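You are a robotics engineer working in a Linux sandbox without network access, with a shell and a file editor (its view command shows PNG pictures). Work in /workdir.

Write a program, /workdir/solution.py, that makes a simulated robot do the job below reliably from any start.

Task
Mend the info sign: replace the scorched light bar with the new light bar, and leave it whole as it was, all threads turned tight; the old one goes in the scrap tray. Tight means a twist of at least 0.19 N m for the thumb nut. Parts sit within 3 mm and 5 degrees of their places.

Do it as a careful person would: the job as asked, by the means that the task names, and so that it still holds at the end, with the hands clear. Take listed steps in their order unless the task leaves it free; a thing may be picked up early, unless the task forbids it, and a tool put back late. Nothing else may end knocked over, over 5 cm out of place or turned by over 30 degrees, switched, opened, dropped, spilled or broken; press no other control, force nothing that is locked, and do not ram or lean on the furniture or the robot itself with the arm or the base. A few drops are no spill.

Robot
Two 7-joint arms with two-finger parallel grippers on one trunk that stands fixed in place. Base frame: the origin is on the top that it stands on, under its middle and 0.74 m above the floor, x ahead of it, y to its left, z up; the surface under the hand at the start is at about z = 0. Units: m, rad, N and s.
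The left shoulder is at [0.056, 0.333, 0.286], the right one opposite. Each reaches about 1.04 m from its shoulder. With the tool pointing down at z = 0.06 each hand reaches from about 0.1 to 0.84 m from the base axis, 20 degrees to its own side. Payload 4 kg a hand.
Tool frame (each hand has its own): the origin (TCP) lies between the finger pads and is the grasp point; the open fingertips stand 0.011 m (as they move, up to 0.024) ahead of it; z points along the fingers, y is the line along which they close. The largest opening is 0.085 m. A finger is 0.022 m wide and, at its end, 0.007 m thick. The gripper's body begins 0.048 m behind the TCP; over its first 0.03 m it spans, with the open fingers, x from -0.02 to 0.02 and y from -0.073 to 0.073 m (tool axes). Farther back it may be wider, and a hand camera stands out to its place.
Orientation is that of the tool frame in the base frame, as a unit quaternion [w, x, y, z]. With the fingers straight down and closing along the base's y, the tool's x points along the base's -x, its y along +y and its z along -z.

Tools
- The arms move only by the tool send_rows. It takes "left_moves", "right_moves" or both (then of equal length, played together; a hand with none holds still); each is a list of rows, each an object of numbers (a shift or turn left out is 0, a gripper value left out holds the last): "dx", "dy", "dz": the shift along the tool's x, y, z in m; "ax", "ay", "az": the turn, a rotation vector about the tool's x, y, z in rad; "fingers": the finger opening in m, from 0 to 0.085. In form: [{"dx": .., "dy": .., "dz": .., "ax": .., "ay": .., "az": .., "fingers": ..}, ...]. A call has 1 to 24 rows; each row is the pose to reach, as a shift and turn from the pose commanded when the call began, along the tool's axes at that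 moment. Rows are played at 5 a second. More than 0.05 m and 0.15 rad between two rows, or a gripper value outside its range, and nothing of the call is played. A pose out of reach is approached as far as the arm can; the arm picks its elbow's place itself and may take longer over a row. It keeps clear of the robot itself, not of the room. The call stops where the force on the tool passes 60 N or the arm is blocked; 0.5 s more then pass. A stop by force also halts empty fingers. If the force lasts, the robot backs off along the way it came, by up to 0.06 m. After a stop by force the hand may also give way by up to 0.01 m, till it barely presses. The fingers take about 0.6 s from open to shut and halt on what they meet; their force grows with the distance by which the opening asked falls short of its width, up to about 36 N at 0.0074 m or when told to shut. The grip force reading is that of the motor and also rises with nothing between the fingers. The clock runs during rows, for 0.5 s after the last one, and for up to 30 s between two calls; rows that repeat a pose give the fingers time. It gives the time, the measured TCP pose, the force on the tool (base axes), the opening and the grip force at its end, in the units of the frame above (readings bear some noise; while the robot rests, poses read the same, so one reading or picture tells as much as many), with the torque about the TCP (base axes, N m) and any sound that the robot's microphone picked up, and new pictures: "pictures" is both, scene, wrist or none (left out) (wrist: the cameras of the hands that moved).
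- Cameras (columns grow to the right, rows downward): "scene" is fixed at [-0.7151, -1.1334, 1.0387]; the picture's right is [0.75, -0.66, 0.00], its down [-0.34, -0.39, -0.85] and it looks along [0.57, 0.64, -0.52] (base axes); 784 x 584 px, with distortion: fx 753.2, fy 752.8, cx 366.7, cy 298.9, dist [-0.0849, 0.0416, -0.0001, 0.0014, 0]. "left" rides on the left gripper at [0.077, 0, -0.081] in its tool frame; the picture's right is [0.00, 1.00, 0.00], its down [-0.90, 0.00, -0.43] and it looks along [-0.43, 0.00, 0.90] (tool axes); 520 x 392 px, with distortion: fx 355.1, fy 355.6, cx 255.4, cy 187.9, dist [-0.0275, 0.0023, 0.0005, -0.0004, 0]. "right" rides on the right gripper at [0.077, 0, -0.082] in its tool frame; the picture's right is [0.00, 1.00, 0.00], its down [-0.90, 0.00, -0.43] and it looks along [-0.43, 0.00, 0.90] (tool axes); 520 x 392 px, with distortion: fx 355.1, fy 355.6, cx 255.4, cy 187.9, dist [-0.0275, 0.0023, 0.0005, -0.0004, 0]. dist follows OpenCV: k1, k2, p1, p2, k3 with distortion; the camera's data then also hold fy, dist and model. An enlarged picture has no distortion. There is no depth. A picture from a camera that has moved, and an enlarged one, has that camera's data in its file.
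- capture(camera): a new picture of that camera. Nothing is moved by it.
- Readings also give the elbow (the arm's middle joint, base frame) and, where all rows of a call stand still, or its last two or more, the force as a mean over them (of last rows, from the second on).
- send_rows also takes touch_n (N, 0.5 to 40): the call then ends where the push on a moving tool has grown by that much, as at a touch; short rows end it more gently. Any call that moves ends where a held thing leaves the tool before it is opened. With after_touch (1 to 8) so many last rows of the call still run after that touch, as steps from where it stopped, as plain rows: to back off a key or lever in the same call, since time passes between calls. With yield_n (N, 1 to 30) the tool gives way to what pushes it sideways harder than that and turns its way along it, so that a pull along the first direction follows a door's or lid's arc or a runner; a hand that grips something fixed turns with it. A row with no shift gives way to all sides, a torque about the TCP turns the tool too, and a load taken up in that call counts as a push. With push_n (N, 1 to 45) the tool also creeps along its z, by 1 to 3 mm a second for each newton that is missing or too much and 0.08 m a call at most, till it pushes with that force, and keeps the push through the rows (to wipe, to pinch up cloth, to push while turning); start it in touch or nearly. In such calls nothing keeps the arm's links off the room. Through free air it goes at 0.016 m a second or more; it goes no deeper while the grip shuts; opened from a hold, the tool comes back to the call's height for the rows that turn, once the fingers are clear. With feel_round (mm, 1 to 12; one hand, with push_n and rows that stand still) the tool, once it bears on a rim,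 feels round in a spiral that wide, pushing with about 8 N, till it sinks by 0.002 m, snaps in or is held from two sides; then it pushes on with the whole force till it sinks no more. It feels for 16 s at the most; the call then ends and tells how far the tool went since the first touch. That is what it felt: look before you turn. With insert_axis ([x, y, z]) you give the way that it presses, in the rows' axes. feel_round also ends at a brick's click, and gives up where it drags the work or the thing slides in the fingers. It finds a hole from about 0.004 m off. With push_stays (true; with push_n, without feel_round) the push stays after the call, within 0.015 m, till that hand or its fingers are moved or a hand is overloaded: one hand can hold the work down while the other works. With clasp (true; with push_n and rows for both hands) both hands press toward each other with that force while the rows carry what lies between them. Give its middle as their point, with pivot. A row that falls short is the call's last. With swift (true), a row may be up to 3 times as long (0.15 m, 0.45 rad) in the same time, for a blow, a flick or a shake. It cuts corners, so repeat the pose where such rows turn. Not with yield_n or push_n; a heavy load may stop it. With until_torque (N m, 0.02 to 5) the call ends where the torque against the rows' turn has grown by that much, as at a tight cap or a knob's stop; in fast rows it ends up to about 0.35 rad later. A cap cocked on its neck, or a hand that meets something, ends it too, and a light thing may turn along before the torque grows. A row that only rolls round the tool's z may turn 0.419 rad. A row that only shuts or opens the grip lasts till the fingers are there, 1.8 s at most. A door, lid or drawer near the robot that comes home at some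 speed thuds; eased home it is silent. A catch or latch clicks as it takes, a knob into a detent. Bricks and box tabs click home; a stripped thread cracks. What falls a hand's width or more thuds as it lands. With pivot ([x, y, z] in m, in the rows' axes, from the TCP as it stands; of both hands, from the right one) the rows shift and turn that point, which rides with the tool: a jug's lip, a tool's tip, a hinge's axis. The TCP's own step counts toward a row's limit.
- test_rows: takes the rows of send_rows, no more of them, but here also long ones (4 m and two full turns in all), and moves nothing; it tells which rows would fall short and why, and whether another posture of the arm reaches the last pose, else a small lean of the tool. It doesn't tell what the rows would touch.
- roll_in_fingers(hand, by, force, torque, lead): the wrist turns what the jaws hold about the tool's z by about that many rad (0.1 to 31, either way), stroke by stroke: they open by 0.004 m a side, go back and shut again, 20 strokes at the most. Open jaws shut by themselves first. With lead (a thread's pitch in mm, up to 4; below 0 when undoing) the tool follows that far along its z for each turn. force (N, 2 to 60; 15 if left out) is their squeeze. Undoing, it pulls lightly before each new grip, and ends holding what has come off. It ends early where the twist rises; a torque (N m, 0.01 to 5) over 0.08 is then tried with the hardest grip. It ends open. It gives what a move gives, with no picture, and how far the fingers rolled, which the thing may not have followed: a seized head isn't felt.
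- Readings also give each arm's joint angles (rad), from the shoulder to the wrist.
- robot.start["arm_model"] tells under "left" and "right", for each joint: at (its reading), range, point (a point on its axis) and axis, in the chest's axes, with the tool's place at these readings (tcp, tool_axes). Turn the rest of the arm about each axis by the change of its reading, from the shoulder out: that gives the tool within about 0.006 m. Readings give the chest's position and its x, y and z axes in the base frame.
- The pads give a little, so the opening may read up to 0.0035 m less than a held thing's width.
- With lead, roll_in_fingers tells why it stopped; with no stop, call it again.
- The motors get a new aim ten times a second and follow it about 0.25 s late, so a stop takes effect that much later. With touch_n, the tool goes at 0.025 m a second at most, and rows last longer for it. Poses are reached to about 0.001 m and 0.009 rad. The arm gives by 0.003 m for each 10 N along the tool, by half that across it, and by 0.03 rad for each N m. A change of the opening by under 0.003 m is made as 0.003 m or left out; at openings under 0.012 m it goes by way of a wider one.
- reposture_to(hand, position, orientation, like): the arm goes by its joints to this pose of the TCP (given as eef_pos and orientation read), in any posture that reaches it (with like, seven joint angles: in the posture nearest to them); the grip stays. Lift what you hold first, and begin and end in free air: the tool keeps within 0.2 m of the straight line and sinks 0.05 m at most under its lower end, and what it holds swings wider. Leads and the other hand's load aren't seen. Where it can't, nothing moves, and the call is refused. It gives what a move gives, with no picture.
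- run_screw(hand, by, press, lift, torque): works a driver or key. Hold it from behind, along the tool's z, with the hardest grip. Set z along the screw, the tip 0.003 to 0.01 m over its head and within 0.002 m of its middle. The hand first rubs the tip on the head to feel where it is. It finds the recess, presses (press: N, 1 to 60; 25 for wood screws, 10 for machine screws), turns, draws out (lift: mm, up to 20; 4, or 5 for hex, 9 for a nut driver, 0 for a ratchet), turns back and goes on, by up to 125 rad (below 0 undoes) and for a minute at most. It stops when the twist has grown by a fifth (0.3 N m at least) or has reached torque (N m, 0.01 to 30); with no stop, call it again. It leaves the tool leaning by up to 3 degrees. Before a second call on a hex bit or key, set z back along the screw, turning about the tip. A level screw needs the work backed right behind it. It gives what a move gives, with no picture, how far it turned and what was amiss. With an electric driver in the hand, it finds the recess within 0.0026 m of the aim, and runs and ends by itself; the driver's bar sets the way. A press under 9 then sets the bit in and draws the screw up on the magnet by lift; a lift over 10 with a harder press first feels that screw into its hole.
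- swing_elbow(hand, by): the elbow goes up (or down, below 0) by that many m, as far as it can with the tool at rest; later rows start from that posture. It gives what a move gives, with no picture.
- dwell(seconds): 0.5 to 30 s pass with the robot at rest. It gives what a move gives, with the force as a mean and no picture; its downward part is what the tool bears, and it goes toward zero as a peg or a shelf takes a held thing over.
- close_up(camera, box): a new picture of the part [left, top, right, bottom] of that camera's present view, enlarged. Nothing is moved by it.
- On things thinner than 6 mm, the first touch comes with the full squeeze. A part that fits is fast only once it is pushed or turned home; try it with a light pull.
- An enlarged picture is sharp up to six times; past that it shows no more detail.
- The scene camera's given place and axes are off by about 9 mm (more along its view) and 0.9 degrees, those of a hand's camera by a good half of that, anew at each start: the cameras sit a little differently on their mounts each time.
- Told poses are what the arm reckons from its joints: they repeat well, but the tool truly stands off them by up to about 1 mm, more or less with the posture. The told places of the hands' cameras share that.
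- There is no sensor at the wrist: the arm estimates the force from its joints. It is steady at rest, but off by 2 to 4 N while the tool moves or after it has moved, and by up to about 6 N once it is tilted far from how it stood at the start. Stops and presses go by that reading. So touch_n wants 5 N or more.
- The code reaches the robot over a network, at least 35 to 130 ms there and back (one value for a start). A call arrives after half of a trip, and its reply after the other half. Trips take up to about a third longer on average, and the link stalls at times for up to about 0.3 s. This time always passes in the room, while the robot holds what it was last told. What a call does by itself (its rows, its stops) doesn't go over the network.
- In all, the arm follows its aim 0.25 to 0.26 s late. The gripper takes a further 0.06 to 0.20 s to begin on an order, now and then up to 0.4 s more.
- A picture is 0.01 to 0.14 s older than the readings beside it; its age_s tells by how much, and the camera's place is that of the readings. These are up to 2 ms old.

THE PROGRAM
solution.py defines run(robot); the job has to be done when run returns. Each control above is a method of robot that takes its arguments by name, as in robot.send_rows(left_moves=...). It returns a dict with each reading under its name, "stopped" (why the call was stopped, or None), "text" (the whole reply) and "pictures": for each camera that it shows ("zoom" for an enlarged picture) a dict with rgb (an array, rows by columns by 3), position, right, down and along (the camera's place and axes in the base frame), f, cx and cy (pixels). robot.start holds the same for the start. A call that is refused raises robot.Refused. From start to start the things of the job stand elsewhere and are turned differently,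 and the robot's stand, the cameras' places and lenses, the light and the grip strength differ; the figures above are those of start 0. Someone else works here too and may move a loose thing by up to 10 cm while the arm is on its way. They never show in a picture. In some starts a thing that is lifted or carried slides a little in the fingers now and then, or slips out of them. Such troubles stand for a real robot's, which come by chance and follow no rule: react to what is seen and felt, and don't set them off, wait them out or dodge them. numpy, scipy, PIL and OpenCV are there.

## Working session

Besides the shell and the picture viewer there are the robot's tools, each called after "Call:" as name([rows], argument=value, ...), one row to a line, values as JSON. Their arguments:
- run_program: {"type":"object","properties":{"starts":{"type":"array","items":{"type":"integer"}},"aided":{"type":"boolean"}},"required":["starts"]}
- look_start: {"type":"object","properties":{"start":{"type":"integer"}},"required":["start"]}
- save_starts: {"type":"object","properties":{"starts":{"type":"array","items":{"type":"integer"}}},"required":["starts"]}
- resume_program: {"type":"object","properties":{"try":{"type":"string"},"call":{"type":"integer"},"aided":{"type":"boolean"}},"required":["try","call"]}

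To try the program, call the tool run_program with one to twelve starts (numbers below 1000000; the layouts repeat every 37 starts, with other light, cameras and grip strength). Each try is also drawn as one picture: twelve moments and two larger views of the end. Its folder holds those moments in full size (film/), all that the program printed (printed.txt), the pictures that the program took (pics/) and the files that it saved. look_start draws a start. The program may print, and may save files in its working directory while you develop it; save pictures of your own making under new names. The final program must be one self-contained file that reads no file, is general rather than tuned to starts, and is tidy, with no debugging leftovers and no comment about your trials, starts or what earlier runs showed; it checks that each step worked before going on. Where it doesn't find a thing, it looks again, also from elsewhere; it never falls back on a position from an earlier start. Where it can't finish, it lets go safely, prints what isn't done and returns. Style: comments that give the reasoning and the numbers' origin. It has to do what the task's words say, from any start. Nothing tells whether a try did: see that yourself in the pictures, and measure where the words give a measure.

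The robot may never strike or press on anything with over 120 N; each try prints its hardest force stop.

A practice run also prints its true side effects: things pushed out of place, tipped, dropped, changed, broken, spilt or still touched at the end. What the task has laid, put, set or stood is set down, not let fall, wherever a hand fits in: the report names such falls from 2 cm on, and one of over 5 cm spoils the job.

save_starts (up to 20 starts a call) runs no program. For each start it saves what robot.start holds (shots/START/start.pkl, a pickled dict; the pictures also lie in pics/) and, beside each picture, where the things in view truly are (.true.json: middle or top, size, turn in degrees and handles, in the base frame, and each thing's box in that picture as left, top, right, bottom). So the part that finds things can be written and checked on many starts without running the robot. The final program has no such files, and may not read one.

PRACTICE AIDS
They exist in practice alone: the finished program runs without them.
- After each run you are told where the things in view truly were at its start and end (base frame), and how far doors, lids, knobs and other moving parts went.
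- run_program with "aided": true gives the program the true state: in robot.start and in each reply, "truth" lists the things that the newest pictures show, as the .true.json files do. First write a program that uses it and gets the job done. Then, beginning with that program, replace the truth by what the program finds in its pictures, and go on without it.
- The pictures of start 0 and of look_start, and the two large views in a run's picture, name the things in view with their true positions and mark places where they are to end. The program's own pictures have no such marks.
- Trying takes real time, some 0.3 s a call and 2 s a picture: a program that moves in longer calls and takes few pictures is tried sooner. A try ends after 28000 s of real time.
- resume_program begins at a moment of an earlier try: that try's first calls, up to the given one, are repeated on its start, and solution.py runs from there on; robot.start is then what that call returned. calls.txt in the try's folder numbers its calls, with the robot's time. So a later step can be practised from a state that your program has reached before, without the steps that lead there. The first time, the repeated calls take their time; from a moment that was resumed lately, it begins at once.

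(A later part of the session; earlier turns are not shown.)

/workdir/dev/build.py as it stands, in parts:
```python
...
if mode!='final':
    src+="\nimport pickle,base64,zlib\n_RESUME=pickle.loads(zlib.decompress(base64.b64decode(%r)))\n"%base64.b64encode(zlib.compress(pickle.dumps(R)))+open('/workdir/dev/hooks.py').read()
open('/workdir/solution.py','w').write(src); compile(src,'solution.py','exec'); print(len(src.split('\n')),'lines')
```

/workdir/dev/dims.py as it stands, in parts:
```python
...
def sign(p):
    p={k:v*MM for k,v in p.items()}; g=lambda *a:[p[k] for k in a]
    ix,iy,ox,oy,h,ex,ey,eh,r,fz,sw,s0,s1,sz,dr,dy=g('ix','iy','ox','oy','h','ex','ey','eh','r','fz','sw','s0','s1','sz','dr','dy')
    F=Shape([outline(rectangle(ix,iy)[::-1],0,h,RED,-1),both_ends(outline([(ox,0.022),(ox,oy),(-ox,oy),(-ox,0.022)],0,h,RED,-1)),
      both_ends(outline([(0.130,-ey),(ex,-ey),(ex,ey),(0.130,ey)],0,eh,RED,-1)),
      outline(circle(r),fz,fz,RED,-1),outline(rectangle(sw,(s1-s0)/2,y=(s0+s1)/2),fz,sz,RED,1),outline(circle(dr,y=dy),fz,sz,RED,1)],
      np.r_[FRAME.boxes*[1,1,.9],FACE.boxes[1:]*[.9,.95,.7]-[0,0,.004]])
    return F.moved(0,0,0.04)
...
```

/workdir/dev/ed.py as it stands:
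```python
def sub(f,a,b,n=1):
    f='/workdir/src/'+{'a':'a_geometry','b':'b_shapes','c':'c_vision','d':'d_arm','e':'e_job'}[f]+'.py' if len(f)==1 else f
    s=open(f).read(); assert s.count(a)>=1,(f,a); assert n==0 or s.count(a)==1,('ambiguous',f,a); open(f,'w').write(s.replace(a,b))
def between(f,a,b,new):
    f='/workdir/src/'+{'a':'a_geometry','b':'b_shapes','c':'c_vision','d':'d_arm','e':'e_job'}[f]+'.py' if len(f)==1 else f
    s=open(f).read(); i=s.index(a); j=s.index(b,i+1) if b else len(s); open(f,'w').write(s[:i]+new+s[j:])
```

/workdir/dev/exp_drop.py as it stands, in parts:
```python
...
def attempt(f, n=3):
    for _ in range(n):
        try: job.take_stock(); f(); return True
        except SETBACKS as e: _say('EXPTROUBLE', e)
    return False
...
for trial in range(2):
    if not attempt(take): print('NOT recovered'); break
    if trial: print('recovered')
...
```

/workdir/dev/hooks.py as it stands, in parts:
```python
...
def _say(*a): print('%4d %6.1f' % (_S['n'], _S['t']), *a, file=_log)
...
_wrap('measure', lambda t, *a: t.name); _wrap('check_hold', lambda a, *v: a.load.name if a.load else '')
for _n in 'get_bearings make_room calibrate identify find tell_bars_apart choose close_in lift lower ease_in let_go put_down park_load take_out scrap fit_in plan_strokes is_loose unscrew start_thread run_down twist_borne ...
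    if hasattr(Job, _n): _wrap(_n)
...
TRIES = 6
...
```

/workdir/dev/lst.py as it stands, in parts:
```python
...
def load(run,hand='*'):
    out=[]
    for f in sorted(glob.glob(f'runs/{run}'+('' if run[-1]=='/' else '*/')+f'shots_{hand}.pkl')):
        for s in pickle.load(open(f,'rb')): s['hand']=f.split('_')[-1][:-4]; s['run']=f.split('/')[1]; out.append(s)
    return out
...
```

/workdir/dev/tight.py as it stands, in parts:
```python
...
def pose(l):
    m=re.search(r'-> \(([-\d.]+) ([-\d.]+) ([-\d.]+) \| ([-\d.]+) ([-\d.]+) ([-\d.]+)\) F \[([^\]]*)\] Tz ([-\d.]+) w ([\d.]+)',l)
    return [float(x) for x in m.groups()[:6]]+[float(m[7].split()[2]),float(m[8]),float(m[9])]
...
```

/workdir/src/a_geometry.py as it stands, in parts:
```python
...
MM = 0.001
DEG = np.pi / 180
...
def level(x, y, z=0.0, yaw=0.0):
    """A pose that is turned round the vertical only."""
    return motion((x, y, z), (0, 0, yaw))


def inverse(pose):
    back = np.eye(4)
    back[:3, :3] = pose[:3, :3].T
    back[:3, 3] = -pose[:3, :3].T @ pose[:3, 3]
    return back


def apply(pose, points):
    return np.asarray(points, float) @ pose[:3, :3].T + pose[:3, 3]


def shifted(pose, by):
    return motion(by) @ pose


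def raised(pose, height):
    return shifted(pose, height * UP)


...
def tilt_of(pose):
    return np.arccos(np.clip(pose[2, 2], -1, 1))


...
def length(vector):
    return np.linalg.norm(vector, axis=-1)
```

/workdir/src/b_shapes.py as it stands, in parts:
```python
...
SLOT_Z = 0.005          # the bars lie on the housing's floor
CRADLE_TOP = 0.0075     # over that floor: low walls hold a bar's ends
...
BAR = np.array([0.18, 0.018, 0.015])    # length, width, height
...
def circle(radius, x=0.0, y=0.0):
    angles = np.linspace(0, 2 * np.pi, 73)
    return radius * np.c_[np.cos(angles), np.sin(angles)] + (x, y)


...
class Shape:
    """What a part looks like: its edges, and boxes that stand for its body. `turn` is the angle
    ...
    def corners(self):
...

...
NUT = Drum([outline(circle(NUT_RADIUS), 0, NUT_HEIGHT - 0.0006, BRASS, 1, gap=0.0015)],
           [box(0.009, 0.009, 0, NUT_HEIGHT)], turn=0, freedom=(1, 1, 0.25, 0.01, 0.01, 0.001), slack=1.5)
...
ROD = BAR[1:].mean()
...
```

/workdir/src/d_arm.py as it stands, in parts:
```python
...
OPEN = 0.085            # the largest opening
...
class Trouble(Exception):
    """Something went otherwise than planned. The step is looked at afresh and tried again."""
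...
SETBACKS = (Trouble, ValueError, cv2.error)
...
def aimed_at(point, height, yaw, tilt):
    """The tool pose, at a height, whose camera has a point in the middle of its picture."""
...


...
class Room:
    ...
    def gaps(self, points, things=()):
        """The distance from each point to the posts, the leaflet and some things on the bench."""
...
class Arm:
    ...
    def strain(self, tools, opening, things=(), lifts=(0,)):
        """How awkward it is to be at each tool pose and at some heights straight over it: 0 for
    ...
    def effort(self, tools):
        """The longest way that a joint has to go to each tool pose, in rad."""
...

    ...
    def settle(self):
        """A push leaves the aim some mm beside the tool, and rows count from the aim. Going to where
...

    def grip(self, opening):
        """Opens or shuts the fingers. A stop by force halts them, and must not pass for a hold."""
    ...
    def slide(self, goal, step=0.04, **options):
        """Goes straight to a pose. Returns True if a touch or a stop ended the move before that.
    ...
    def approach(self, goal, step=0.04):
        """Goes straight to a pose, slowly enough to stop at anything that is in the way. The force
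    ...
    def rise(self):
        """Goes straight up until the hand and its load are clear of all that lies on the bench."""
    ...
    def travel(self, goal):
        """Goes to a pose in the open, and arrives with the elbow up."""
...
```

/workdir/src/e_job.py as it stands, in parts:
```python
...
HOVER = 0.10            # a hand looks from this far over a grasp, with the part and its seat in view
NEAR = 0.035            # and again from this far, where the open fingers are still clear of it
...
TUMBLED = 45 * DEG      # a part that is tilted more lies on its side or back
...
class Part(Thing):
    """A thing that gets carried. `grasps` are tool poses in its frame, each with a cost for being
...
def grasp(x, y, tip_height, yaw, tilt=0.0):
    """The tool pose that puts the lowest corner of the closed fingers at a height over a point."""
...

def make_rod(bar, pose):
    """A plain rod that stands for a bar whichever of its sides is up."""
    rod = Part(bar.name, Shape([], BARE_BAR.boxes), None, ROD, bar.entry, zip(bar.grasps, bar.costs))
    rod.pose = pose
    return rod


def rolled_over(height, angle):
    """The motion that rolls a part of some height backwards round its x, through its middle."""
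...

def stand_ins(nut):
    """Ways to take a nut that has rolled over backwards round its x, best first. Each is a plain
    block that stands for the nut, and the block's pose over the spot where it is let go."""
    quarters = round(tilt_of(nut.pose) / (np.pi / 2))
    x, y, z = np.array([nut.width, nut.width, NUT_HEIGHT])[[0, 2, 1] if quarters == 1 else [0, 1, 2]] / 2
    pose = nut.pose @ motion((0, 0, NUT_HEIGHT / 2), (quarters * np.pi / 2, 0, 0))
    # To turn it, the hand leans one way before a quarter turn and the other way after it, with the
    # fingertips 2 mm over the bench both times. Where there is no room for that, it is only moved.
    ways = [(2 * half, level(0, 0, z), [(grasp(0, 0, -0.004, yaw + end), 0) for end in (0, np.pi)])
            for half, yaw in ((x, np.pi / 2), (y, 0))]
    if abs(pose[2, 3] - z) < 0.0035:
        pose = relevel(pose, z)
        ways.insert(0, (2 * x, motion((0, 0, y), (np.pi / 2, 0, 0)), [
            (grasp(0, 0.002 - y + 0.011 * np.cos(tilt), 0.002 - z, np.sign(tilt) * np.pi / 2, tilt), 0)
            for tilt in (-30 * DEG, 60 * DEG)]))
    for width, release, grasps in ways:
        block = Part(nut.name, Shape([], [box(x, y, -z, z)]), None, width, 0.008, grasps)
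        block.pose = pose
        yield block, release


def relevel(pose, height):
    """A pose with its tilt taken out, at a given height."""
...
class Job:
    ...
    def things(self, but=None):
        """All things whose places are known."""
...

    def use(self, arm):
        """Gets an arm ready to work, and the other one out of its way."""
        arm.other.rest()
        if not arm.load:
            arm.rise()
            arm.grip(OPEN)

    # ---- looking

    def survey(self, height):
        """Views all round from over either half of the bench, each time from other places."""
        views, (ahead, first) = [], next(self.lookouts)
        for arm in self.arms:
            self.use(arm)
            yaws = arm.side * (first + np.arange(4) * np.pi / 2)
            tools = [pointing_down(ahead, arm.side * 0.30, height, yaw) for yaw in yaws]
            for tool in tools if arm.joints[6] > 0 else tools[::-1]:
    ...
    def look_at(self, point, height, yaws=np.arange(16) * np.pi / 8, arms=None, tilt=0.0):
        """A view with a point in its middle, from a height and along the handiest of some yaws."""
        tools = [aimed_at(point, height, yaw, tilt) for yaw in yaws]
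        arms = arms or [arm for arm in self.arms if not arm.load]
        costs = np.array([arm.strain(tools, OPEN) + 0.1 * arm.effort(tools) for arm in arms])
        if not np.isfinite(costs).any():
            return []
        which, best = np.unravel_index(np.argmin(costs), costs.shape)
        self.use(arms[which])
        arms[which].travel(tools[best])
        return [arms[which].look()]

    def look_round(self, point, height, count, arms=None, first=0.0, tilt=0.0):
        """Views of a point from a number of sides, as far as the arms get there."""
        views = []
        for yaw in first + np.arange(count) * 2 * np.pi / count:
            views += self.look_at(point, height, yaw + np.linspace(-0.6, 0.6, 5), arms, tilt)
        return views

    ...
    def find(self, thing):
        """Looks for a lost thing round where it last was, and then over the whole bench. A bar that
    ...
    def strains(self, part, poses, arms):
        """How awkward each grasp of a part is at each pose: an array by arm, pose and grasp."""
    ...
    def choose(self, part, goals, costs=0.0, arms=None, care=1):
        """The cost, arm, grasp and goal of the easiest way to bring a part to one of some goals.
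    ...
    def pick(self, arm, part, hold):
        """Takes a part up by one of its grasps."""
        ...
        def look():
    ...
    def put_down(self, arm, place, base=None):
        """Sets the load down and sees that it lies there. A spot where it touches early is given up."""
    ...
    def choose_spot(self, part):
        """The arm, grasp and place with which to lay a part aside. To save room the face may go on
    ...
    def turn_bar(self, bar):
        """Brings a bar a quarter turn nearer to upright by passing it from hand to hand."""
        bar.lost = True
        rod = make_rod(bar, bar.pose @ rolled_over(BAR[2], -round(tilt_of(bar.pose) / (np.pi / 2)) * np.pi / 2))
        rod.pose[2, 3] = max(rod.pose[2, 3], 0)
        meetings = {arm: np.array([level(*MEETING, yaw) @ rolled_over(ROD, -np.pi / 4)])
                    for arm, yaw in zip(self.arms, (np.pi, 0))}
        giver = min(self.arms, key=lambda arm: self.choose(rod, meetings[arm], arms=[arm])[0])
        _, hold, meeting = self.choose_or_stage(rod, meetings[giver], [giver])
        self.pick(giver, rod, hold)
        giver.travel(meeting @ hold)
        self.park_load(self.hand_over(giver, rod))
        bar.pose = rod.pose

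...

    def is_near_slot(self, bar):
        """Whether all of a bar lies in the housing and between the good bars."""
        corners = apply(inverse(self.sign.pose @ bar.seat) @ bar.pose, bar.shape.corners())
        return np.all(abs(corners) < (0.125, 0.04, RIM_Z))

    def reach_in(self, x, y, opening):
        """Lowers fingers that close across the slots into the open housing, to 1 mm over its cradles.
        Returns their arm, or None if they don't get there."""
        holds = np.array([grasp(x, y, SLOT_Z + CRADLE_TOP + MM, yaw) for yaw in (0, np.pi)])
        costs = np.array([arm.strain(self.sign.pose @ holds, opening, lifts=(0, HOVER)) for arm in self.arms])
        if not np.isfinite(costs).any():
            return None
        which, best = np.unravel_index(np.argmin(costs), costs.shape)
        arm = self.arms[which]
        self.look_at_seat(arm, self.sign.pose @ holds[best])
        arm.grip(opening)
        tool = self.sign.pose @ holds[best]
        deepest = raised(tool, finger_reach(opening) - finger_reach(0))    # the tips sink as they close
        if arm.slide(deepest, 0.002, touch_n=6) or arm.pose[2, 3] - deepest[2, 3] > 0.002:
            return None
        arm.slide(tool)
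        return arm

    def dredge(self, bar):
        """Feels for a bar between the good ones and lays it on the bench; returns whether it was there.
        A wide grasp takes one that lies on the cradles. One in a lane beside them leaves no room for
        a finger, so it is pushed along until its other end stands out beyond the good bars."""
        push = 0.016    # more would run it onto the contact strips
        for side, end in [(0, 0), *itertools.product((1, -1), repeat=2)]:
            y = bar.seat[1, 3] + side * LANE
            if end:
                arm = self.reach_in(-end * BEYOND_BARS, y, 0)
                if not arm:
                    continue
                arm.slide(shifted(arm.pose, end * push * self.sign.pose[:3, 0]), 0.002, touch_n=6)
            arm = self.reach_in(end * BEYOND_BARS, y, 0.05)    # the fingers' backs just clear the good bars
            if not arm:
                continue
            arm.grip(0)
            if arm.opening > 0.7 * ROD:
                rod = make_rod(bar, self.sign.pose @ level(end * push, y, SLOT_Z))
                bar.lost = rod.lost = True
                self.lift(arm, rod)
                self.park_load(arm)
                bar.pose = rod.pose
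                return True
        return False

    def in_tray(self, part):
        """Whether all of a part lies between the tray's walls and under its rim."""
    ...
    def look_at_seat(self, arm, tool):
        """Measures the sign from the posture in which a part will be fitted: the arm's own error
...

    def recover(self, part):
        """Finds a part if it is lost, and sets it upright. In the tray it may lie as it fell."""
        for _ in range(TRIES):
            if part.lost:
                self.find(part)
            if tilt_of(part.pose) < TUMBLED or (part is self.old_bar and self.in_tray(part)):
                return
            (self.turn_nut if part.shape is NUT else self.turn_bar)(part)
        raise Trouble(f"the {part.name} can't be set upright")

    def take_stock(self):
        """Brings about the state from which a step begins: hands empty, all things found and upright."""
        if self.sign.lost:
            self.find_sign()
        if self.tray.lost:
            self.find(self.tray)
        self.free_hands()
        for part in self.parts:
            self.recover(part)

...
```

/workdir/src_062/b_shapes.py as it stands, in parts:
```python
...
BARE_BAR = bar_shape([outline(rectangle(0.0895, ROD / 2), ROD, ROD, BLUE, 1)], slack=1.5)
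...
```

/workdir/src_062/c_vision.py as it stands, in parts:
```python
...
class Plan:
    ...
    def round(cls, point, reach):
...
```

```bash
cd /workdir && cat > /tmp/e8.py <<'EOF'
import sys; sys.path.insert(0,'/workdir/dev')
from ed import *
between('e','''        tools = [aimed_at(point, height, yaw, tilt) for yaw in yaws]''','''    def look_round(''','''        arm, tool = self.handiest([aimed_at(point, height, yaw, tilt) for yaw in yaws], OPEN, arms=arms)
        if not arm:
            return []
        self.use(arm)
        arm.travel(tool)
        return [arm.look()]

''')
sub('e','''    # ---- looking
''','''    def handiest(self, tools, opening, things=(), lifts=(0,), arms=None):
        """The arm and the one of some tool poses that suit each other best, or None for both."""
        arms = arms or [arm for arm in self.arms if not arm.load]
        costs = np.array([arm.strain(tools, opening, things, lifts) + 0.1 * arm.effort(tools) for arm in arms])
        if not np.isfinite(costs).any():
            return None, None
        which, best = np.unravel_index(np.argmin(costs), costs.shape)
        return arms[which], tools[best]

    # ---- looking
''')
between('e','''        holds = np.array([grasp(x, y, SLOT_Z + CRADLE_TOP''','''        deepest = raised(tool''','''        holds = np.array([grasp(x, y, SLOT_Z + CRADLE_TOP + MM, yaw) for yaw in (0, np.pi)])
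        arm, tool = self.handiest(self.sign.pose @ holds, opening, lifts=(0, HOVER))
        if not arm:
            return None
        hold = inverse(self.sign.pose) @ tool
        self.look_at_seat(arm, tool)
        arm.grip(opening)
        tool = self.sign.pose @ hold
''')
sub('e','''def make_rod(bar, pose):
    """A plain rod that stands for a bar whichever of its sides is up."""
    rod = Part(bar.name, Shape([], BARE_BAR.boxes), None, ROD, bar.entry, zip(bar.grasps, bar.costs))
    rod.pose = pose
    return rod


''','')
sub('e','''def stand_ins(nut):''','''def rod_for(bar):
    """A plain rod that stands for a bar which has rolled over backwards, with the side up that is up."""
    rod = Part(bar.name, Shape([], BARE_BAR.boxes), None, ROD, bar.entry, zip(bar.grasps, bar.costs))
    rod.pose = bar.pose @ rolled_over(BAR[2], -round(tilt_of(bar.pose) / (np.pi / 2)) * np.pi / 2)
    rod.pose[2, 3] = max(rod.pose[2, 3], 0)
    return rod


def stand_ins(nut):''')
between('e','''        rod = make_rod(bar, bar.pose @''','''        meetings = {''','''        rod = rod_for(bar)
''')
sub('e','''                rod = make_rod(bar, self.sign.pose @ level(end * push, y, SLOT_Z))
''','''                bar.pose = self.sign.pose @ level(end * push, y, SLOT_Z)
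                rod = rod_for(bar)
''')
sub('e','''    def is_near_slot(self, bar):''','''    def is_hemmed_in(self, part):
        """Whether a loose nut or bar lies so that no hand can take it."""
        if part.inside is not None or part in (self.frame, self.face):
            return False
        ways = [part]
        if tilt_of(part.pose) > TUMBLED:
            ways = [block for block, _ in stand_ins(part)] if part.shape is NUT else [rod_for(part)]
        return not any(np.isfinite(self.strains(way, way.pose, self.arms)).any() for way in ways)

    def draw_out(self, part):
        """Presses on a part with the closed fingers, and draws it 4 cm along the way that opens widest."""
        others, edges = self.things(part), part.shape.edges
        body = apply(part.pose, edges[:, [0, 1, 5]] * (1, 1, 0.5))
        way = max(np.c_[circle(0.04)[::3], np.zeros(25)], key=lambda way: min(
            self.room.gaps(body + share * way, others).min() / share for share in np.linspace(0.2, 1, 5)))
        x, y, z = body.mean(0) + 0.1 * way    # the fingers stand a little to the open side
        arm, tool = self.handiest([grasp(x, y, z + ROD / 2, yaw, tilt * DEG) for tilt in (0, -20, 20)
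                                   for yaw in np.arange(12) * np.pi / 6], 0, others, (0, NEAR, HOVER))
        if not arm:
            raise Trouble(f"no hand gets at the {part.name} as it lies")
        part.lost = True
        self.use(arm)
        arm.travel(raised(tool, HOVER))
        arm.grip(0)
        if arm.slide(raised(tool, -0.005), 0.002, touch_n=6):
            arm.slide(shifted(arm.pose, way), 0.003, push_n=8)
            arm.settle()
        arm.rise()

    def is_near_slot(self, bar):''')
between('e','''    def recover(self, part):''','''    def take_stock(self):''','''    def recover(self, part):
        """Finds a part if it is lost, and sets it upright in the open. In the tray the scorched bar
        may lie as it fell."""
        for _ in range(TRIES):
            was_lost = part.lost
            if was_lost:
                self.find(part)
            if part is self.old_bar and self.in_tray(part):
                return
            if was_lost and self.is_hemmed_in(part):
                self.draw_out(part)
            elif tilt_of(part.pose) > TUMBLED:
                (self.turn_nut if part.shape is NUT else self.turn_bar)(part)
            else:
                return
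        raise Trouble(f"the {part.name} can't be set upright")

''')
sub('/workdir/dev/hooks.py','find_sign draw_sign','find_sign draw_sign draw_out')
EOF
python /tmp/e8.py && cat > dev/exp_hem.py <<'EOF'
# shove a bar or nut against the leaflet or the housing, and try to get it back
rng = _S['rng']
def attempt(f, n=3):
    for _ in range(n):
        try: job.take_stock(); f(); return True
        except SETBACKS as e: _say('EXPTROUBLE', e); print('  trouble', e)
    return False
def shove(part, walls, half, roll):
    if roll:
        job.turn_bar(part); job.find(part); part.lost = True; load = rod_for(part); half = 0.0075
    else: load = part
    places = np.array([w @ level(0, -half - 0.001, 0) for w in walls])
    starts = np.array([p @ level(0, -0.04, 0, yaw) for p in places for yaw in (0, np.pi)])
    def push_tools(p): return [p @ grasp(0, -0.04 - half - 0.018, 0.004, yaw) for yaw in (0, np.pi)]
    def cost(p):
        t = np.array(push_tools(p)); t2 = shifted(t, 0.04 * p[:3, 1])
        free = job.room.gaps(np.r_[apply(p @ level(0, -0.04, 0), load.shape.corners()), apply(p @ level(0, -0.02, 0), load.shape.corners())], job.things(part)).min() > 0.005
        return min((a.strain(t, 0, job.things(part), (0, HOVER)) + a.strain(t2, 0, (), (0, HOVER))).min() for a in job.arms) if free else np.inf
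    c, arm, hold, goal = job.choose(load, starts, np.repeat([cost(p) for p in places], 2))
    if not np.isfinite(c): print('  no place'); return False
    place = places[np.argmin([length((p @ level(0, -0.04, 0) - goal)[:3, 3]) for p in places])]
    job.pick(arm, load, hold); job.put_down(arm, goal)
    t = np.array(push_tools(place)); t2 = shifted(t, 0.04 * place[:3, 1])
    arm, tool = min(((a, u) for a in job.arms for u in range(2)), key=lambda k: (k[0].strain(t[k[1]], 0, job.things(part), (0, HOVER)) + k[0].strain(t2[k[1]], 0, (), (0, HOVER)))[0]); tool = t[tool]
    job.use(arm); arm.travel(raised(tool, HOVER)); arm.grip(0); arm.approach(tool)
    arm.slide(shifted(tool, 0.050 * place[:3, 1]), 0.004, touch_n=6); arm.slide(shifted(arm.pose, -0.01 * place[:3, 1])); arm.rise()
    part.pose, part.lost = place, True
    return True
def take(part):
    arm, hold, spot = job.choose_spot(part); job.pick(arm, part, hold); job.put_down(arm, spot)
leaf = [job.room.leaflet.pose @ level(x, 0, 0) for x in (-0.1, -0.05, 0, 0.05, 0.1)]
leaf = [relevel(p, 0) for p in leaf]
wall = [relevel(job.sign.pose, 0) @ level(0, 0, 0, yaw) @ level(0, -0.085, 0) for yaw in (0, np.pi)]
kind = rng.integers(3)
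for name, part, walls, half, roll in [('nut at leaflet', job.nuts[0], leaf, 0.0125, False), [('bar at leaflet', job.new_bar, leaf, 0.009, False), ('side bar at leaflet', job.new_bar, leaf, 0.009, True), ('bar at wall', job.new_bar, wall, 0.009, False)][kind]]:
    try:
        job.take_stock(); ok = shove(part, walls, half, roll)
    except SETBACKS as e: print(name, 'setup failed', e); continue
    if ok: _say('SHOVED', name); print(name, 'recovered' if attempt(lambda: take(part)) else 'NOT recovered')
EOF
AT=4 EXP=dev/exp_hem.py python dev/build.py dev 3; awk 'length>118' src/*.py
```

```text
2189 lines
```

Call:
run_program(starts=[268,269,270,271,272,273,274,275,276,277,278,279], aided=true)

```text
start 268: the program ran to its end; ended at 2310 s after 800 calls; force stops 0; side effects: none; picture: runs/074_start268/film.png
truly, at the start (base frame, m): sign housing middle [0.342, 0.19, 0.027], turned -25.0 degrees; new light bar middle [0.232, -0.197, 0.008], turned 117.0 degrees; sign face middle [0.342, 0.19, 0.047], turned -25.0 degrees; sign frame middle [0.342, 0.19, 0.047], turned -25.0 degrees; thumb nut middle [0.211, 0.253, 0.053], turned -25.0 degrees; thumb nut middle [0.473, 0.128, 0.053], turned -25.0 degrees; scrap top [0.456, -0.216, 0.004], turned 148.0 degrees; scrap tray middle [0.456, -0.216, 0.014], turned 148.0 degrees; repair leaflet middle [0.727, 0.14, 0.133], turned -92.0 degrees
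truly, at the end (base frame, m): sign housing middle [0.342, 0.19, 0.027], turned -26.0 degrees; new light bar middle [0.627, 0.047, 0.008], turned 88.0 degrees; sign face middle [0.342, 0.19, 0.047], turned -26.0 degrees; sign frame middle [0.342, 0.19, 0.047], turned -26.0 degrees; thumb nut middle [0.211, 0.252, 0.053], turned -26.0 degrees; thumb nut middle [0.619, 0.158, 0.008], turned 14.0 degrees; scrap top [0.456, -0.216, 0.004], turned 148.0 degrees; repair leaflet middle [0.736, 0.14, 0.133], turned -92.0 degrees; scrap tray middle [0.456, -0.216, 0.014], turned 148.0 degrees
  trouble the thumb nut is out of the left hand's reach
  trouble the thumb nut is out of the left hand's reach
  trouble the thumb nut is out of the left hand's reach
nut at leaflet NOT recovered
  trouble the new bar can't be set upright
  trouble the new bar can't be set upright
  trouble no hand gets at the new bar as it lies
bar at leaflet NOT recovered
The sign is mended.

start 269: the program ran to its end; ended at 503 s after 202 calls; force stops 0; side effects: none; picture: runs/074_start269/film.png
truly, at the start (base frame, m): sign housing middle [0.288, -0.102, 0.027], turned -51.0 degrees; sign face middle [0.288, -0.102, 0.047], turned -51.0 degrees; sign frame middle [0.288, -0.102, 0.047], turned -51.0 degrees; thumb nut middle [0.198, 0.012, 0.053], turned -51.0 degrees; thumb nut middle [0.379, -0.215, 0.053], turned -51.0 degrees; scrap top [0.386, -0.525, 0.004], turned 108.0 degrees; repair leaflet middle [0.644, -0.242, 0.133], turned -94.0 degrees; scrap tray middle [0.386, -0.525, 0.014], turned 108.0 degrees
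truly, at the end (base frame, m): sign housing middle [0.288, -0.102, 0.027], turned -52.0 degrees; new light bar middle [0.197, -0.649, 0.008], turned -70.0 degrees; sign face middle [0.288, -0.102, 0.047], turned -52.0 degrees; sign frame middle [0.288, -0.102, 0.047], turned -52.0 degrees; thumb nut middle [0.198, 0.012, 0.053], turned -52.0 degrees; thumb nut middle [0.441, 0.028, 0.008], turned -87.0 degrees; scrap top [0.386, -0.525, 0.004], turned 108.0 degrees; scrap tray middle [0.386, -0.525, 0.014], turned 108.0 degrees
nut at leaflet recovered
bar at wall setup failed the new bar isn't where it was
The sign is mended.

start 270: the program ran to its end; ended at 795 s after 319 calls; force stops 0; side effects: none; picture: runs/074_start270/film.png
truly, at the start (base frame, m): sign housing middle [0.473, -0.125, 0.027], turned 71.0 degrees; new light bar middle [0.746, -0.097, 0.008], turned 103.0 degrees; sign face middle [0.473, -0.125, 0.047], turned 71.0 degrees; sign frame middle [0.473, -0.125, 0.047], turned 71.0 degrees; thumb nut middle [0.425, -0.262, 0.053], turned 71.0 degrees; thumb nut middle [0.522, 0.011, 0.053], turned 71.0 degrees; scrap top [0.763, 0.089, 0.004], turned -168.0 degrees
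truly, at the end (base frame, m): sign housing middle [0.474, -0.125, 0.027], turned 70.0 degrees; new light bar middle [0.594, 0.225, 0.008], turned -3.0 degrees; sign face middle [0.474, -0.125, 0.047], turned 70.0 degrees; sign frame middle [0.474, -0.125, 0.047], turned 70.0 degrees; thumb nut middle [0.425, -0.262, 0.053], turned 70.0 degrees; thumb nut middle [0.54, 0.129, 0.008], turned -165.0 degrees; scrap top [0.763, 0.089, 0.004], turned -168.0 degrees; repair leaflet middle [0.699, 0.325, 0.133], turned -3.0 degrees; scrap tray middle [0.763, 0.089, 0.014], turned -168.0 degrees
nut at leaflet recovered
  trouble no hand gets at the new bar as it lies
  trouble there is no room to lay the new bar aside
  trouble there is no room to lay the new bar aside
bar at leaflet NOT recovered
The sign is mended.

start 271: the program ran to its end; ended at 2001 s after 823 calls; force stops 0; side effects: none; picture: runs/074_start271/film.png
truly, at the start (base frame, m): sign housing middle [0.334, -0.128, 0.027], turned -34.0 degrees; new light bar middle [0.176, -0.511, 0.008], turned -108.0 degrees; sign face middle [0.334, -0.128, 0.047], turned -34.0 degrees; sign frame middle [0.334, -0.128, 0.047], turned -34.0 degrees; thumb nut middle [0.213, -0.047, 0.053], turned -34.0 degrees; thumb nut middle [0.454, -0.208, 0.053], turned -34.0 degrees; scrap top [0.435, -0.475, 0.004], turned 94.0 degrees; repair leaflet middle [0.696, -0.123, 0.133], turned -85.0 degrees; scrap tray middle [0.435, -0.475, 0.014], turned 94.0 degrees
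truly, at the end (base frame, m): sign housing middle [0.334, -0.127, 0.027], turned -34.0 degrees; new light bar middle [0.599, -0.182, 0.011], turned 95.0 degrees; sign face middle [0.334, -0.127, 0.047], turned -34.0 degrees; sign frame middle [0.334, -0.127, 0.047], turned -34.0 degrees; thumb nut middle [0.213, -0.047, 0.053], turned -34.0 degrees; thumb nut middle [0.44, 0.031, 0.008], turned 46.0 degrees; scrap top [0.435, -0.475, 0.004], turned 94.0 degrees; scrap tray middle [0.435, -0.475, 0.014], turned 94.0 degrees; repair leaflet middle [0.701, -0.123, 0.133], turned -86.0 degrees
nut at leaflet recovered
  trouble the new bar wasn't found
  trouble the new bar wasn't found
  trouble the new bar wasn't found
side bar at leaflet NOT recovered
The sign is mended.

start 272: the program ran to its end; ended at 2819 s after 1183 calls; force stops 0; side effects: none; picture: runs/074_start272/film.png
truly, at the start (base frame, m): sign housing middle [0.296, 0.168, 0.027], turned -126.0 degrees; new light bar middle [0.197, -0.233, 0.008], turned 104.0 degrees; sign face middle [0.296, 0.168, 0.047], turned -126.0 degrees; sign frame middle [0.296, 0.168, 0.047], turned -126.0 degrees; thumb nut middle [0.382, 0.285, 0.053], turned -126.0 degrees; thumb nut middle [0.211, 0.051, 0.053], turned -126.0 degrees; scrap top [0.354, -0.24, 0.004], turned -122.0 degrees; repair leaflet middle [0.68, -0.029, 0.133], turned -76.0 degrees; scrap tray middle [0.354, -0.24, 0.014], turned -122.0 degrees
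truly, at the end (base frame, m): sign housing middle [0.296, 0.168, 0.027], turned -126.0 degrees; new light bar middle [0.381, 0.112, 0.009], turned -128.0 degrees; sign face middle [0.296, 0.168, 0.047], turned -126.0 degrees; sign frame middle [0.296, 0.168, 0.047], turned -126.0 degrees; thumb nut middle [0.382, 0.285, 0.053], turned -126.0 degrees; thumb nut middle [0.501, -0.31, 0.008], turned -45.0 degrees; scrap top [0.354, -0.24, 0.004], turned -122.0 degrees; repair leaflet middle [0.682, -0.028, 0.133], turned -76.0 degrees; scrap tray middle [0.354, -0.24, 0.014], turned -122.0 degrees
nut at leaflet recovered
  trouble the new bar can't be set upright
  trouble the new bar can't be set upright
  trouble the new bar can't be set upright
bar at wall NOT recovered
The sign is mended.

start 273: the program ran to its end; ended at 1217 s after 463 calls; force stops 0; side effects: none; picture: runs/074_start273/film.png
truly, at the start (base frame, m): sign housing middle [0.432, -0.092, 0.027], turned -82.0 degrees; new light bar middle [0.219, -0.164, 0.008], turned -49.0 degrees; sign face middle [0.432, -0.092, 0.047], turned -82.0 degrees; sign frame middle [0.432, -0.092, 0.047], turned -82.0 degrees; thumb nut middle [0.412, 0.051, 0.053], turned -82.0 degrees; thumb nut middle [0.452, -0.236, 0.053], turned -82.0 degrees; scrap top [0.274, -0.45, 0.004], turned 100.0 degrees; repair leaflet middle [0.696, -0.012, 0.133], turned -97.0 degrees; scrap tray middle [0.274, -0.45, 0.014], turned 100.0 degrees
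truly, at the end (base frame, m): sign housing middle [0.433, -0.092, 0.027], turned -82.0 degrees; new light bar middle [0.603, 0.05, 0.008], turned 82.0 degrees; sign face middle [0.433, -0.092, 0.047], turned -82.0 degrees; sign frame middle [0.433, -0.092, 0.047], turned -82.0 degrees; thumb nut middle [0.412, 0.051, 0.053], turned -82.0 degrees; thumb nut middle [0.539, 0.13, 0.008], turned 38.0 degrees; scrap top [0.274, -0.45, 0.004], turned 100.0 degrees; repair leaflet middle [0.701, -0.014, 0.133], turned -98.0 degrees
  trouble the thumb nut can't be set upright
nut at leaflet recovered
  trouble no hand gets at the new bar as it lies
  trouble there is no room to lay the new bar aside
  trouble there is no room to lay the new bar aside
bar at leaflet NOT recovered
The sign is mended.

start 274: the program ran to its end; ended at 1060 s after 371 calls; force stops 0; side effects: none; picture: runs/074_start274/film.png
truly, at the start (base frame, m): sign housing middle [0.257, -0.05, 0.027], turned -121.0 degrees; new light bar middle [0.147, -0.626, 0.008], turned -47.0 degrees; sign face middle [0.257, -0.05, 0.047], turned -121.0 degrees; sign frame middle [0.257, -0.05, 0.047], turned -121.0 degrees; thumb nut middle [0.331, 0.075, 0.053], turned -121.0 degrees; thumb nut middle [0.183, -0.175, 0.053], turned -121.0 degrees; scrap top [0.266, -0.346, 0.004], turned -177.0 degrees; repair leaflet middle [0.57, -0.174, 0.133], turned -78.0 degrees; scrap tray middle [0.266, -0.346, 0.014], turned -177.0 degrees
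truly, at the end (base frame, m): sign housing middle [0.256, -0.05, 0.027], turned -121.0 degrees; new light bar middle [0.147, -0.626, 0.008], turned -47.0 degrees; sign face middle [0.257, -0.05, 0.047], turned -121.0 degrees; sign frame middle [0.256, -0.05, 0.047], turned -121.0 degrees; thumb nut middle [0.331, 0.074, 0.053], turned -121.0 degrees; thumb nut middle [0.029, -0.162, 0.013], turned -125.0 degrees; scrap top [0.266, -0.346, 0.004], turned -177.0 degrees
Setback: the thumb nut slipped out of the fingers.
Setback: the right arm finds no clear way.
Setback: the right arm finds no clear way.
Setback: the right arm finds no clear way.
Setback: the right arm finds no clear way.
Setback: the right arm finds no clear way.
Not done: take off a thumb nut; take off a thumb nut; take off the frame; take out the face; find the scorched bar; put the scorched bar in the tray; fit the new bar; check a good bar; check a good bar; fit the face; fit the frame; screw a thumb nut tight; screw a thumb nut tight; put the sign back where it stood; clear the hands.

start 275: the program ran to its end; ended at 2578 s after 943 calls; force stops 0; side effects: none; picture: runs/074_start275/film.png
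truly, at the start (base frame, m): sign housing middle [0.352, 0.152, 0.027], turned -102.0 degrees; new light bar middle [0.265, -0.278, 0.008], turned -114.0 degrees; sign face middle [0.352, 0.152, 0.047], turned -102.0 degrees; sign frame middle [0.352, 0.152, 0.047], turned -102.0 degrees; thumb nut middle [0.382, 0.294, 0.053], turned -102.0 degrees; thumb nut middle [0.322, 0.01, 0.053], turned -102.0 degrees; scrap top [0.428, -0.283, 0.004], turned -103.0 degrees; scrap tray middle [0.428, -0.283, 0.014], turned -103.0 degrees; repair leaflet middle [0.678, 0.01, 0.133], turned -91.0 degrees
truly, at the end (base frame, m): sign housing middle [0.351, 0.152, 0.027], turned -102.0 degrees; new light bar middle [0.578, -0.089, 0.008], turned -90.0 degrees; sign face middle [0.351, 0.152, 0.047], turned -102.0 degrees; sign frame middle [0.351, 0.152, 0.047], turned -102.0 degrees; thumb nut middle [0.382, 0.294, 0.053], turned -102.0 degrees; thumb nut middle [0.44, -0.071, 0.008], turned -75.0 degrees; scrap top [0.428, -0.283, 0.004], turned -103.0 degrees; repair leaflet middle [0.683, 0.011, 0.133], turned -90.0 degrees; scrap tray middle [0.428, -0.283, 0.014], turned -103.0 degrees
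nut at leaflet recovered
  trouble the new bar can't be set upright
  trouble the new bar can't be set upright
  trouble the new bar can't be set upright
bar at leaflet NOT recovered
The sign is mended.

start 276: the program ran to its end; ended at 2429 s after 868 calls; force stops 0; side effects: none; picture: runs/074_start276/film.png
truly, at the start (base frame, m): sign housing middle [0.281, -0.065, 0.027], turned -37.0 degrees; new light bar middle [0.233, -0.369, 0.008], turned 138.0 degrees; sign face middle [0.281, -0.065, 0.047], turned -37.0 degrees; sign frame middle [0.281, -0.065, 0.047], turned -37.0 degrees; thumb nut middle [0.165, 0.022, 0.053], turned -37.0 degrees; thumb nut middle [0.397, -0.151, 0.053], turned -37.0 degrees; scrap top [0.426, -0.378, 0.004], turned -85.0 degrees; repair leaflet middle [0.632, -0.078, 0.133], turned -93.0 degrees; scrap tray middle [0.426, -0.378, 0.014], turned -85.0 degrees
truly, at the end (base frame, m): sign housing middle [0.281, -0.065, 0.027], turned -37.0 degrees; new light bar middle [0.538, 0.025, 0.008], turned -93.0 degrees; sign face middle [0.281, -0.065, 0.047], turned -37.0 degrees; sign frame middle [0.281, -0.065, 0.047], turned -37.0 degrees; thumb nut middle [0.165, 0.022, 0.053], turned -37.0 degrees; thumb nut middle [0.517, -0.187, 0.008], turned 45.0 degrees; scrap top [0.426, -0.378, 0.004], turned -85.0 degrees; repair leaflet middle [0.638, -0.078, 0.133], turned -93.0 degrees; scrap tray middle [0.426, -0.378, 0.014], turned -85.0 degrees
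  trouble the thumb nut is out of the left hand's reach
  trouble there is no room to lay the thumb nut aside
  trouble there is no room to lay the thumb nut aside
nut at leaflet NOT recovered
  trouble the new bar can't be set upright
  trouble the new bar can't be set upright
  trouble the new bar can't be set upright
bar at leaflet NOT recovered
The sign is mended.

start 277: the program ran to its end; ended at 2396 s after 875 calls; force stops 0; side effects: none; picture: runs/074_start277/film.png
truly, at the start (base frame, m): sign housing middle [0.245, -0.098, 0.027], turned -107.0 degrees; new light bar middle [0.31, -0.34, 0.008], turned -165.0 degrees; sign face middle [0.245, -0.098, 0.047], turned -107.0 degrees; sign frame middle [0.245, -0.098, 0.047], turned -107.0 degrees; thumb nut middle [0.287, 0.041, 0.053], turned -107.0 degrees; thumb nut middle [0.203, -0.237, 0.053], turned -107.0 degrees; scrap top [0.313, -0.479, 0.004], turned -10.0 degrees; repair leaflet middle [0.607, -0.233, 0.133], turned -83.0 degrees; scrap tray middle [0.313, -0.479, 0.014], turned -10.0 degrees
truly, at the end (base frame, m): sign housing middle [0.244, -0.098, 0.027], turned -107.0 degrees; new light bar middle [0.489, -0.146, 0.008], turned -84.0 degrees; sign face middle [0.244, -0.098, 0.047], turned -107.0 degrees; sign frame middle [0.244, -0.098, 0.047], turned -107.0 degrees; thumb nut middle [0.286, 0.04, 0.053], turned -107.0 degrees; thumb nut middle [0.35, -0.2, 0.008], turned -88.0 degrees; scrap top [0.313, -0.479, 0.004], turned -10.0 degrees; repair leaflet middle [0.61, -0.233, 0.133], turned -83.0 degrees; scrap tray middle [0.313, -0.479, 0.014], turned -10.0 degrees
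nut at leaflet setup failed the thumb nut isn't where it was
  trouble the new bar can't be set upright
  trouble the new bar can't be set upright
  trouble the new bar can't be set upright
bar at leaflet NOT recovered
The sign is mended.

start 278: the program ran to its end; ended at 1370 s after 562 calls; force stops 0; side effects: is face is still touched; picture: runs/074_start278/film.png
truly, at the start (base frame, m): sign housing middle [0.339, 0.005, 0.027], turned -107.0 degrees; new light bar middle [0.235, -0.307, 0.008], turned -140.0 degrees; sign face middle [0.339, 0.005, 0.047], turned -107.0 degrees; sign frame middle [0.339, 0.005, 0.047], turned -107.0 degrees; thumb nut middle [0.381, 0.143, 0.053], turned -107.0 degrees; thumb nut middle [0.296, -0.134, 0.053], turned -107.0 degrees; scrap top [0.395, -0.337, 0.004], turned -86.0 degrees; scrap tray middle [0.395, -0.337, 0.014], turned -86.0 degrees; repair leaflet middle [0.634, -0.112, 0.133], turned -81.0 degrees
truly, at the end (base frame, m): sign housing middle [0.338, 0.005, 0.027], turned -107.0 degrees; new light bar middle [0.519, -0.041, 0.01], turned -95.0 degrees; sign face middle [0.338, 0.004, 0.047], turned -107.0 degrees; sign frame middle [0.338, 0.005, 0.047], turned -107.0 degrees; thumb nut middle [0.381, 0.143, 0.053], turned -107.0 degrees; scrap top [0.395, -0.337, 0.004], turned -86.0 degrees; repair leaflet middle [0.649, -0.113, 0.133], turned -84.0 degrees; scrap tray middle [0.395, -0.337, 0.014], turned -86.0 degrees
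  trouble the thumb nut is out of the left hand's reach
  trouble the thumb nut is out of the left hand's reach
  trouble the thumb nut is out of the left hand's reach
nut at leaflet NOT recovered
  trouble the new bar wasn't found
  trouble the new bar wasn't found
  trouble the left hand's fingers were stopped
bar at leaflet NOT recovered
The sign is mended.

start 279: the program ran to its end; ended at 2865 s after 1051 calls; force stops 0; side effects: none; picture: runs/074_start279/film.png
truly, at the start (base frame, m): sign housing middle [0.363, 0.186, 0.027], turned -146.0 degrees; new light bar middle [0.083, -0.111, 0.008], turned -93.0 degrees; sign face middle [0.363, 0.186, 0.047], turned -146.0 degrees; sign frame middle [0.363, 0.186, 0.047], turned -146.0 degrees; thumb nut middle [0.483, 0.266, 0.053], turned -146.0 degrees; thumb nut middle [0.242, 0.105, 0.053], turned -146.0 degrees; scrap top [0.339, -0.246, 0.004], turned 98.0 degrees; repair leaflet middle [0.661, 0.078, 0.133], turned -90.0 degrees; scrap tray middle [0.339, -0.246, 0.014], turned 98.0 degrees
truly, at the end (base frame, m): sign housing middle [0.363, 0.186, 0.027], turned -146.0 degrees; new light bar middle [0.556, -0.023, 0.009], turned -90.0 degrees; sign face middle [0.363, 0.185, 0.047], turned -146.0 degrees; sign frame middle [0.363, 0.186, 0.047], turned -146.0 degrees; thumb nut middle [0.483, 0.266, 0.053], turned -146.0 degrees; thumb nut middle [0.421, -0.031, 0.008], turned 135.0 degrees; repair leaflet middle [0.664, 0.078, 0.133], turned -89.0 degrees; scrap tray middle [0.339, -0.246, 0.014], turned 98.0 degrees
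nut at leaflet recovered
  trouble the new bar can't be set upright
  trouble the new bar can't be set upright
  trouble the new bar can't be set upright
bar at leaflet NOT recovered
The sign is mended.
```

```bash
cd /workdir && cp dev/final_073.py solution.py
```

```text
(no output)
```

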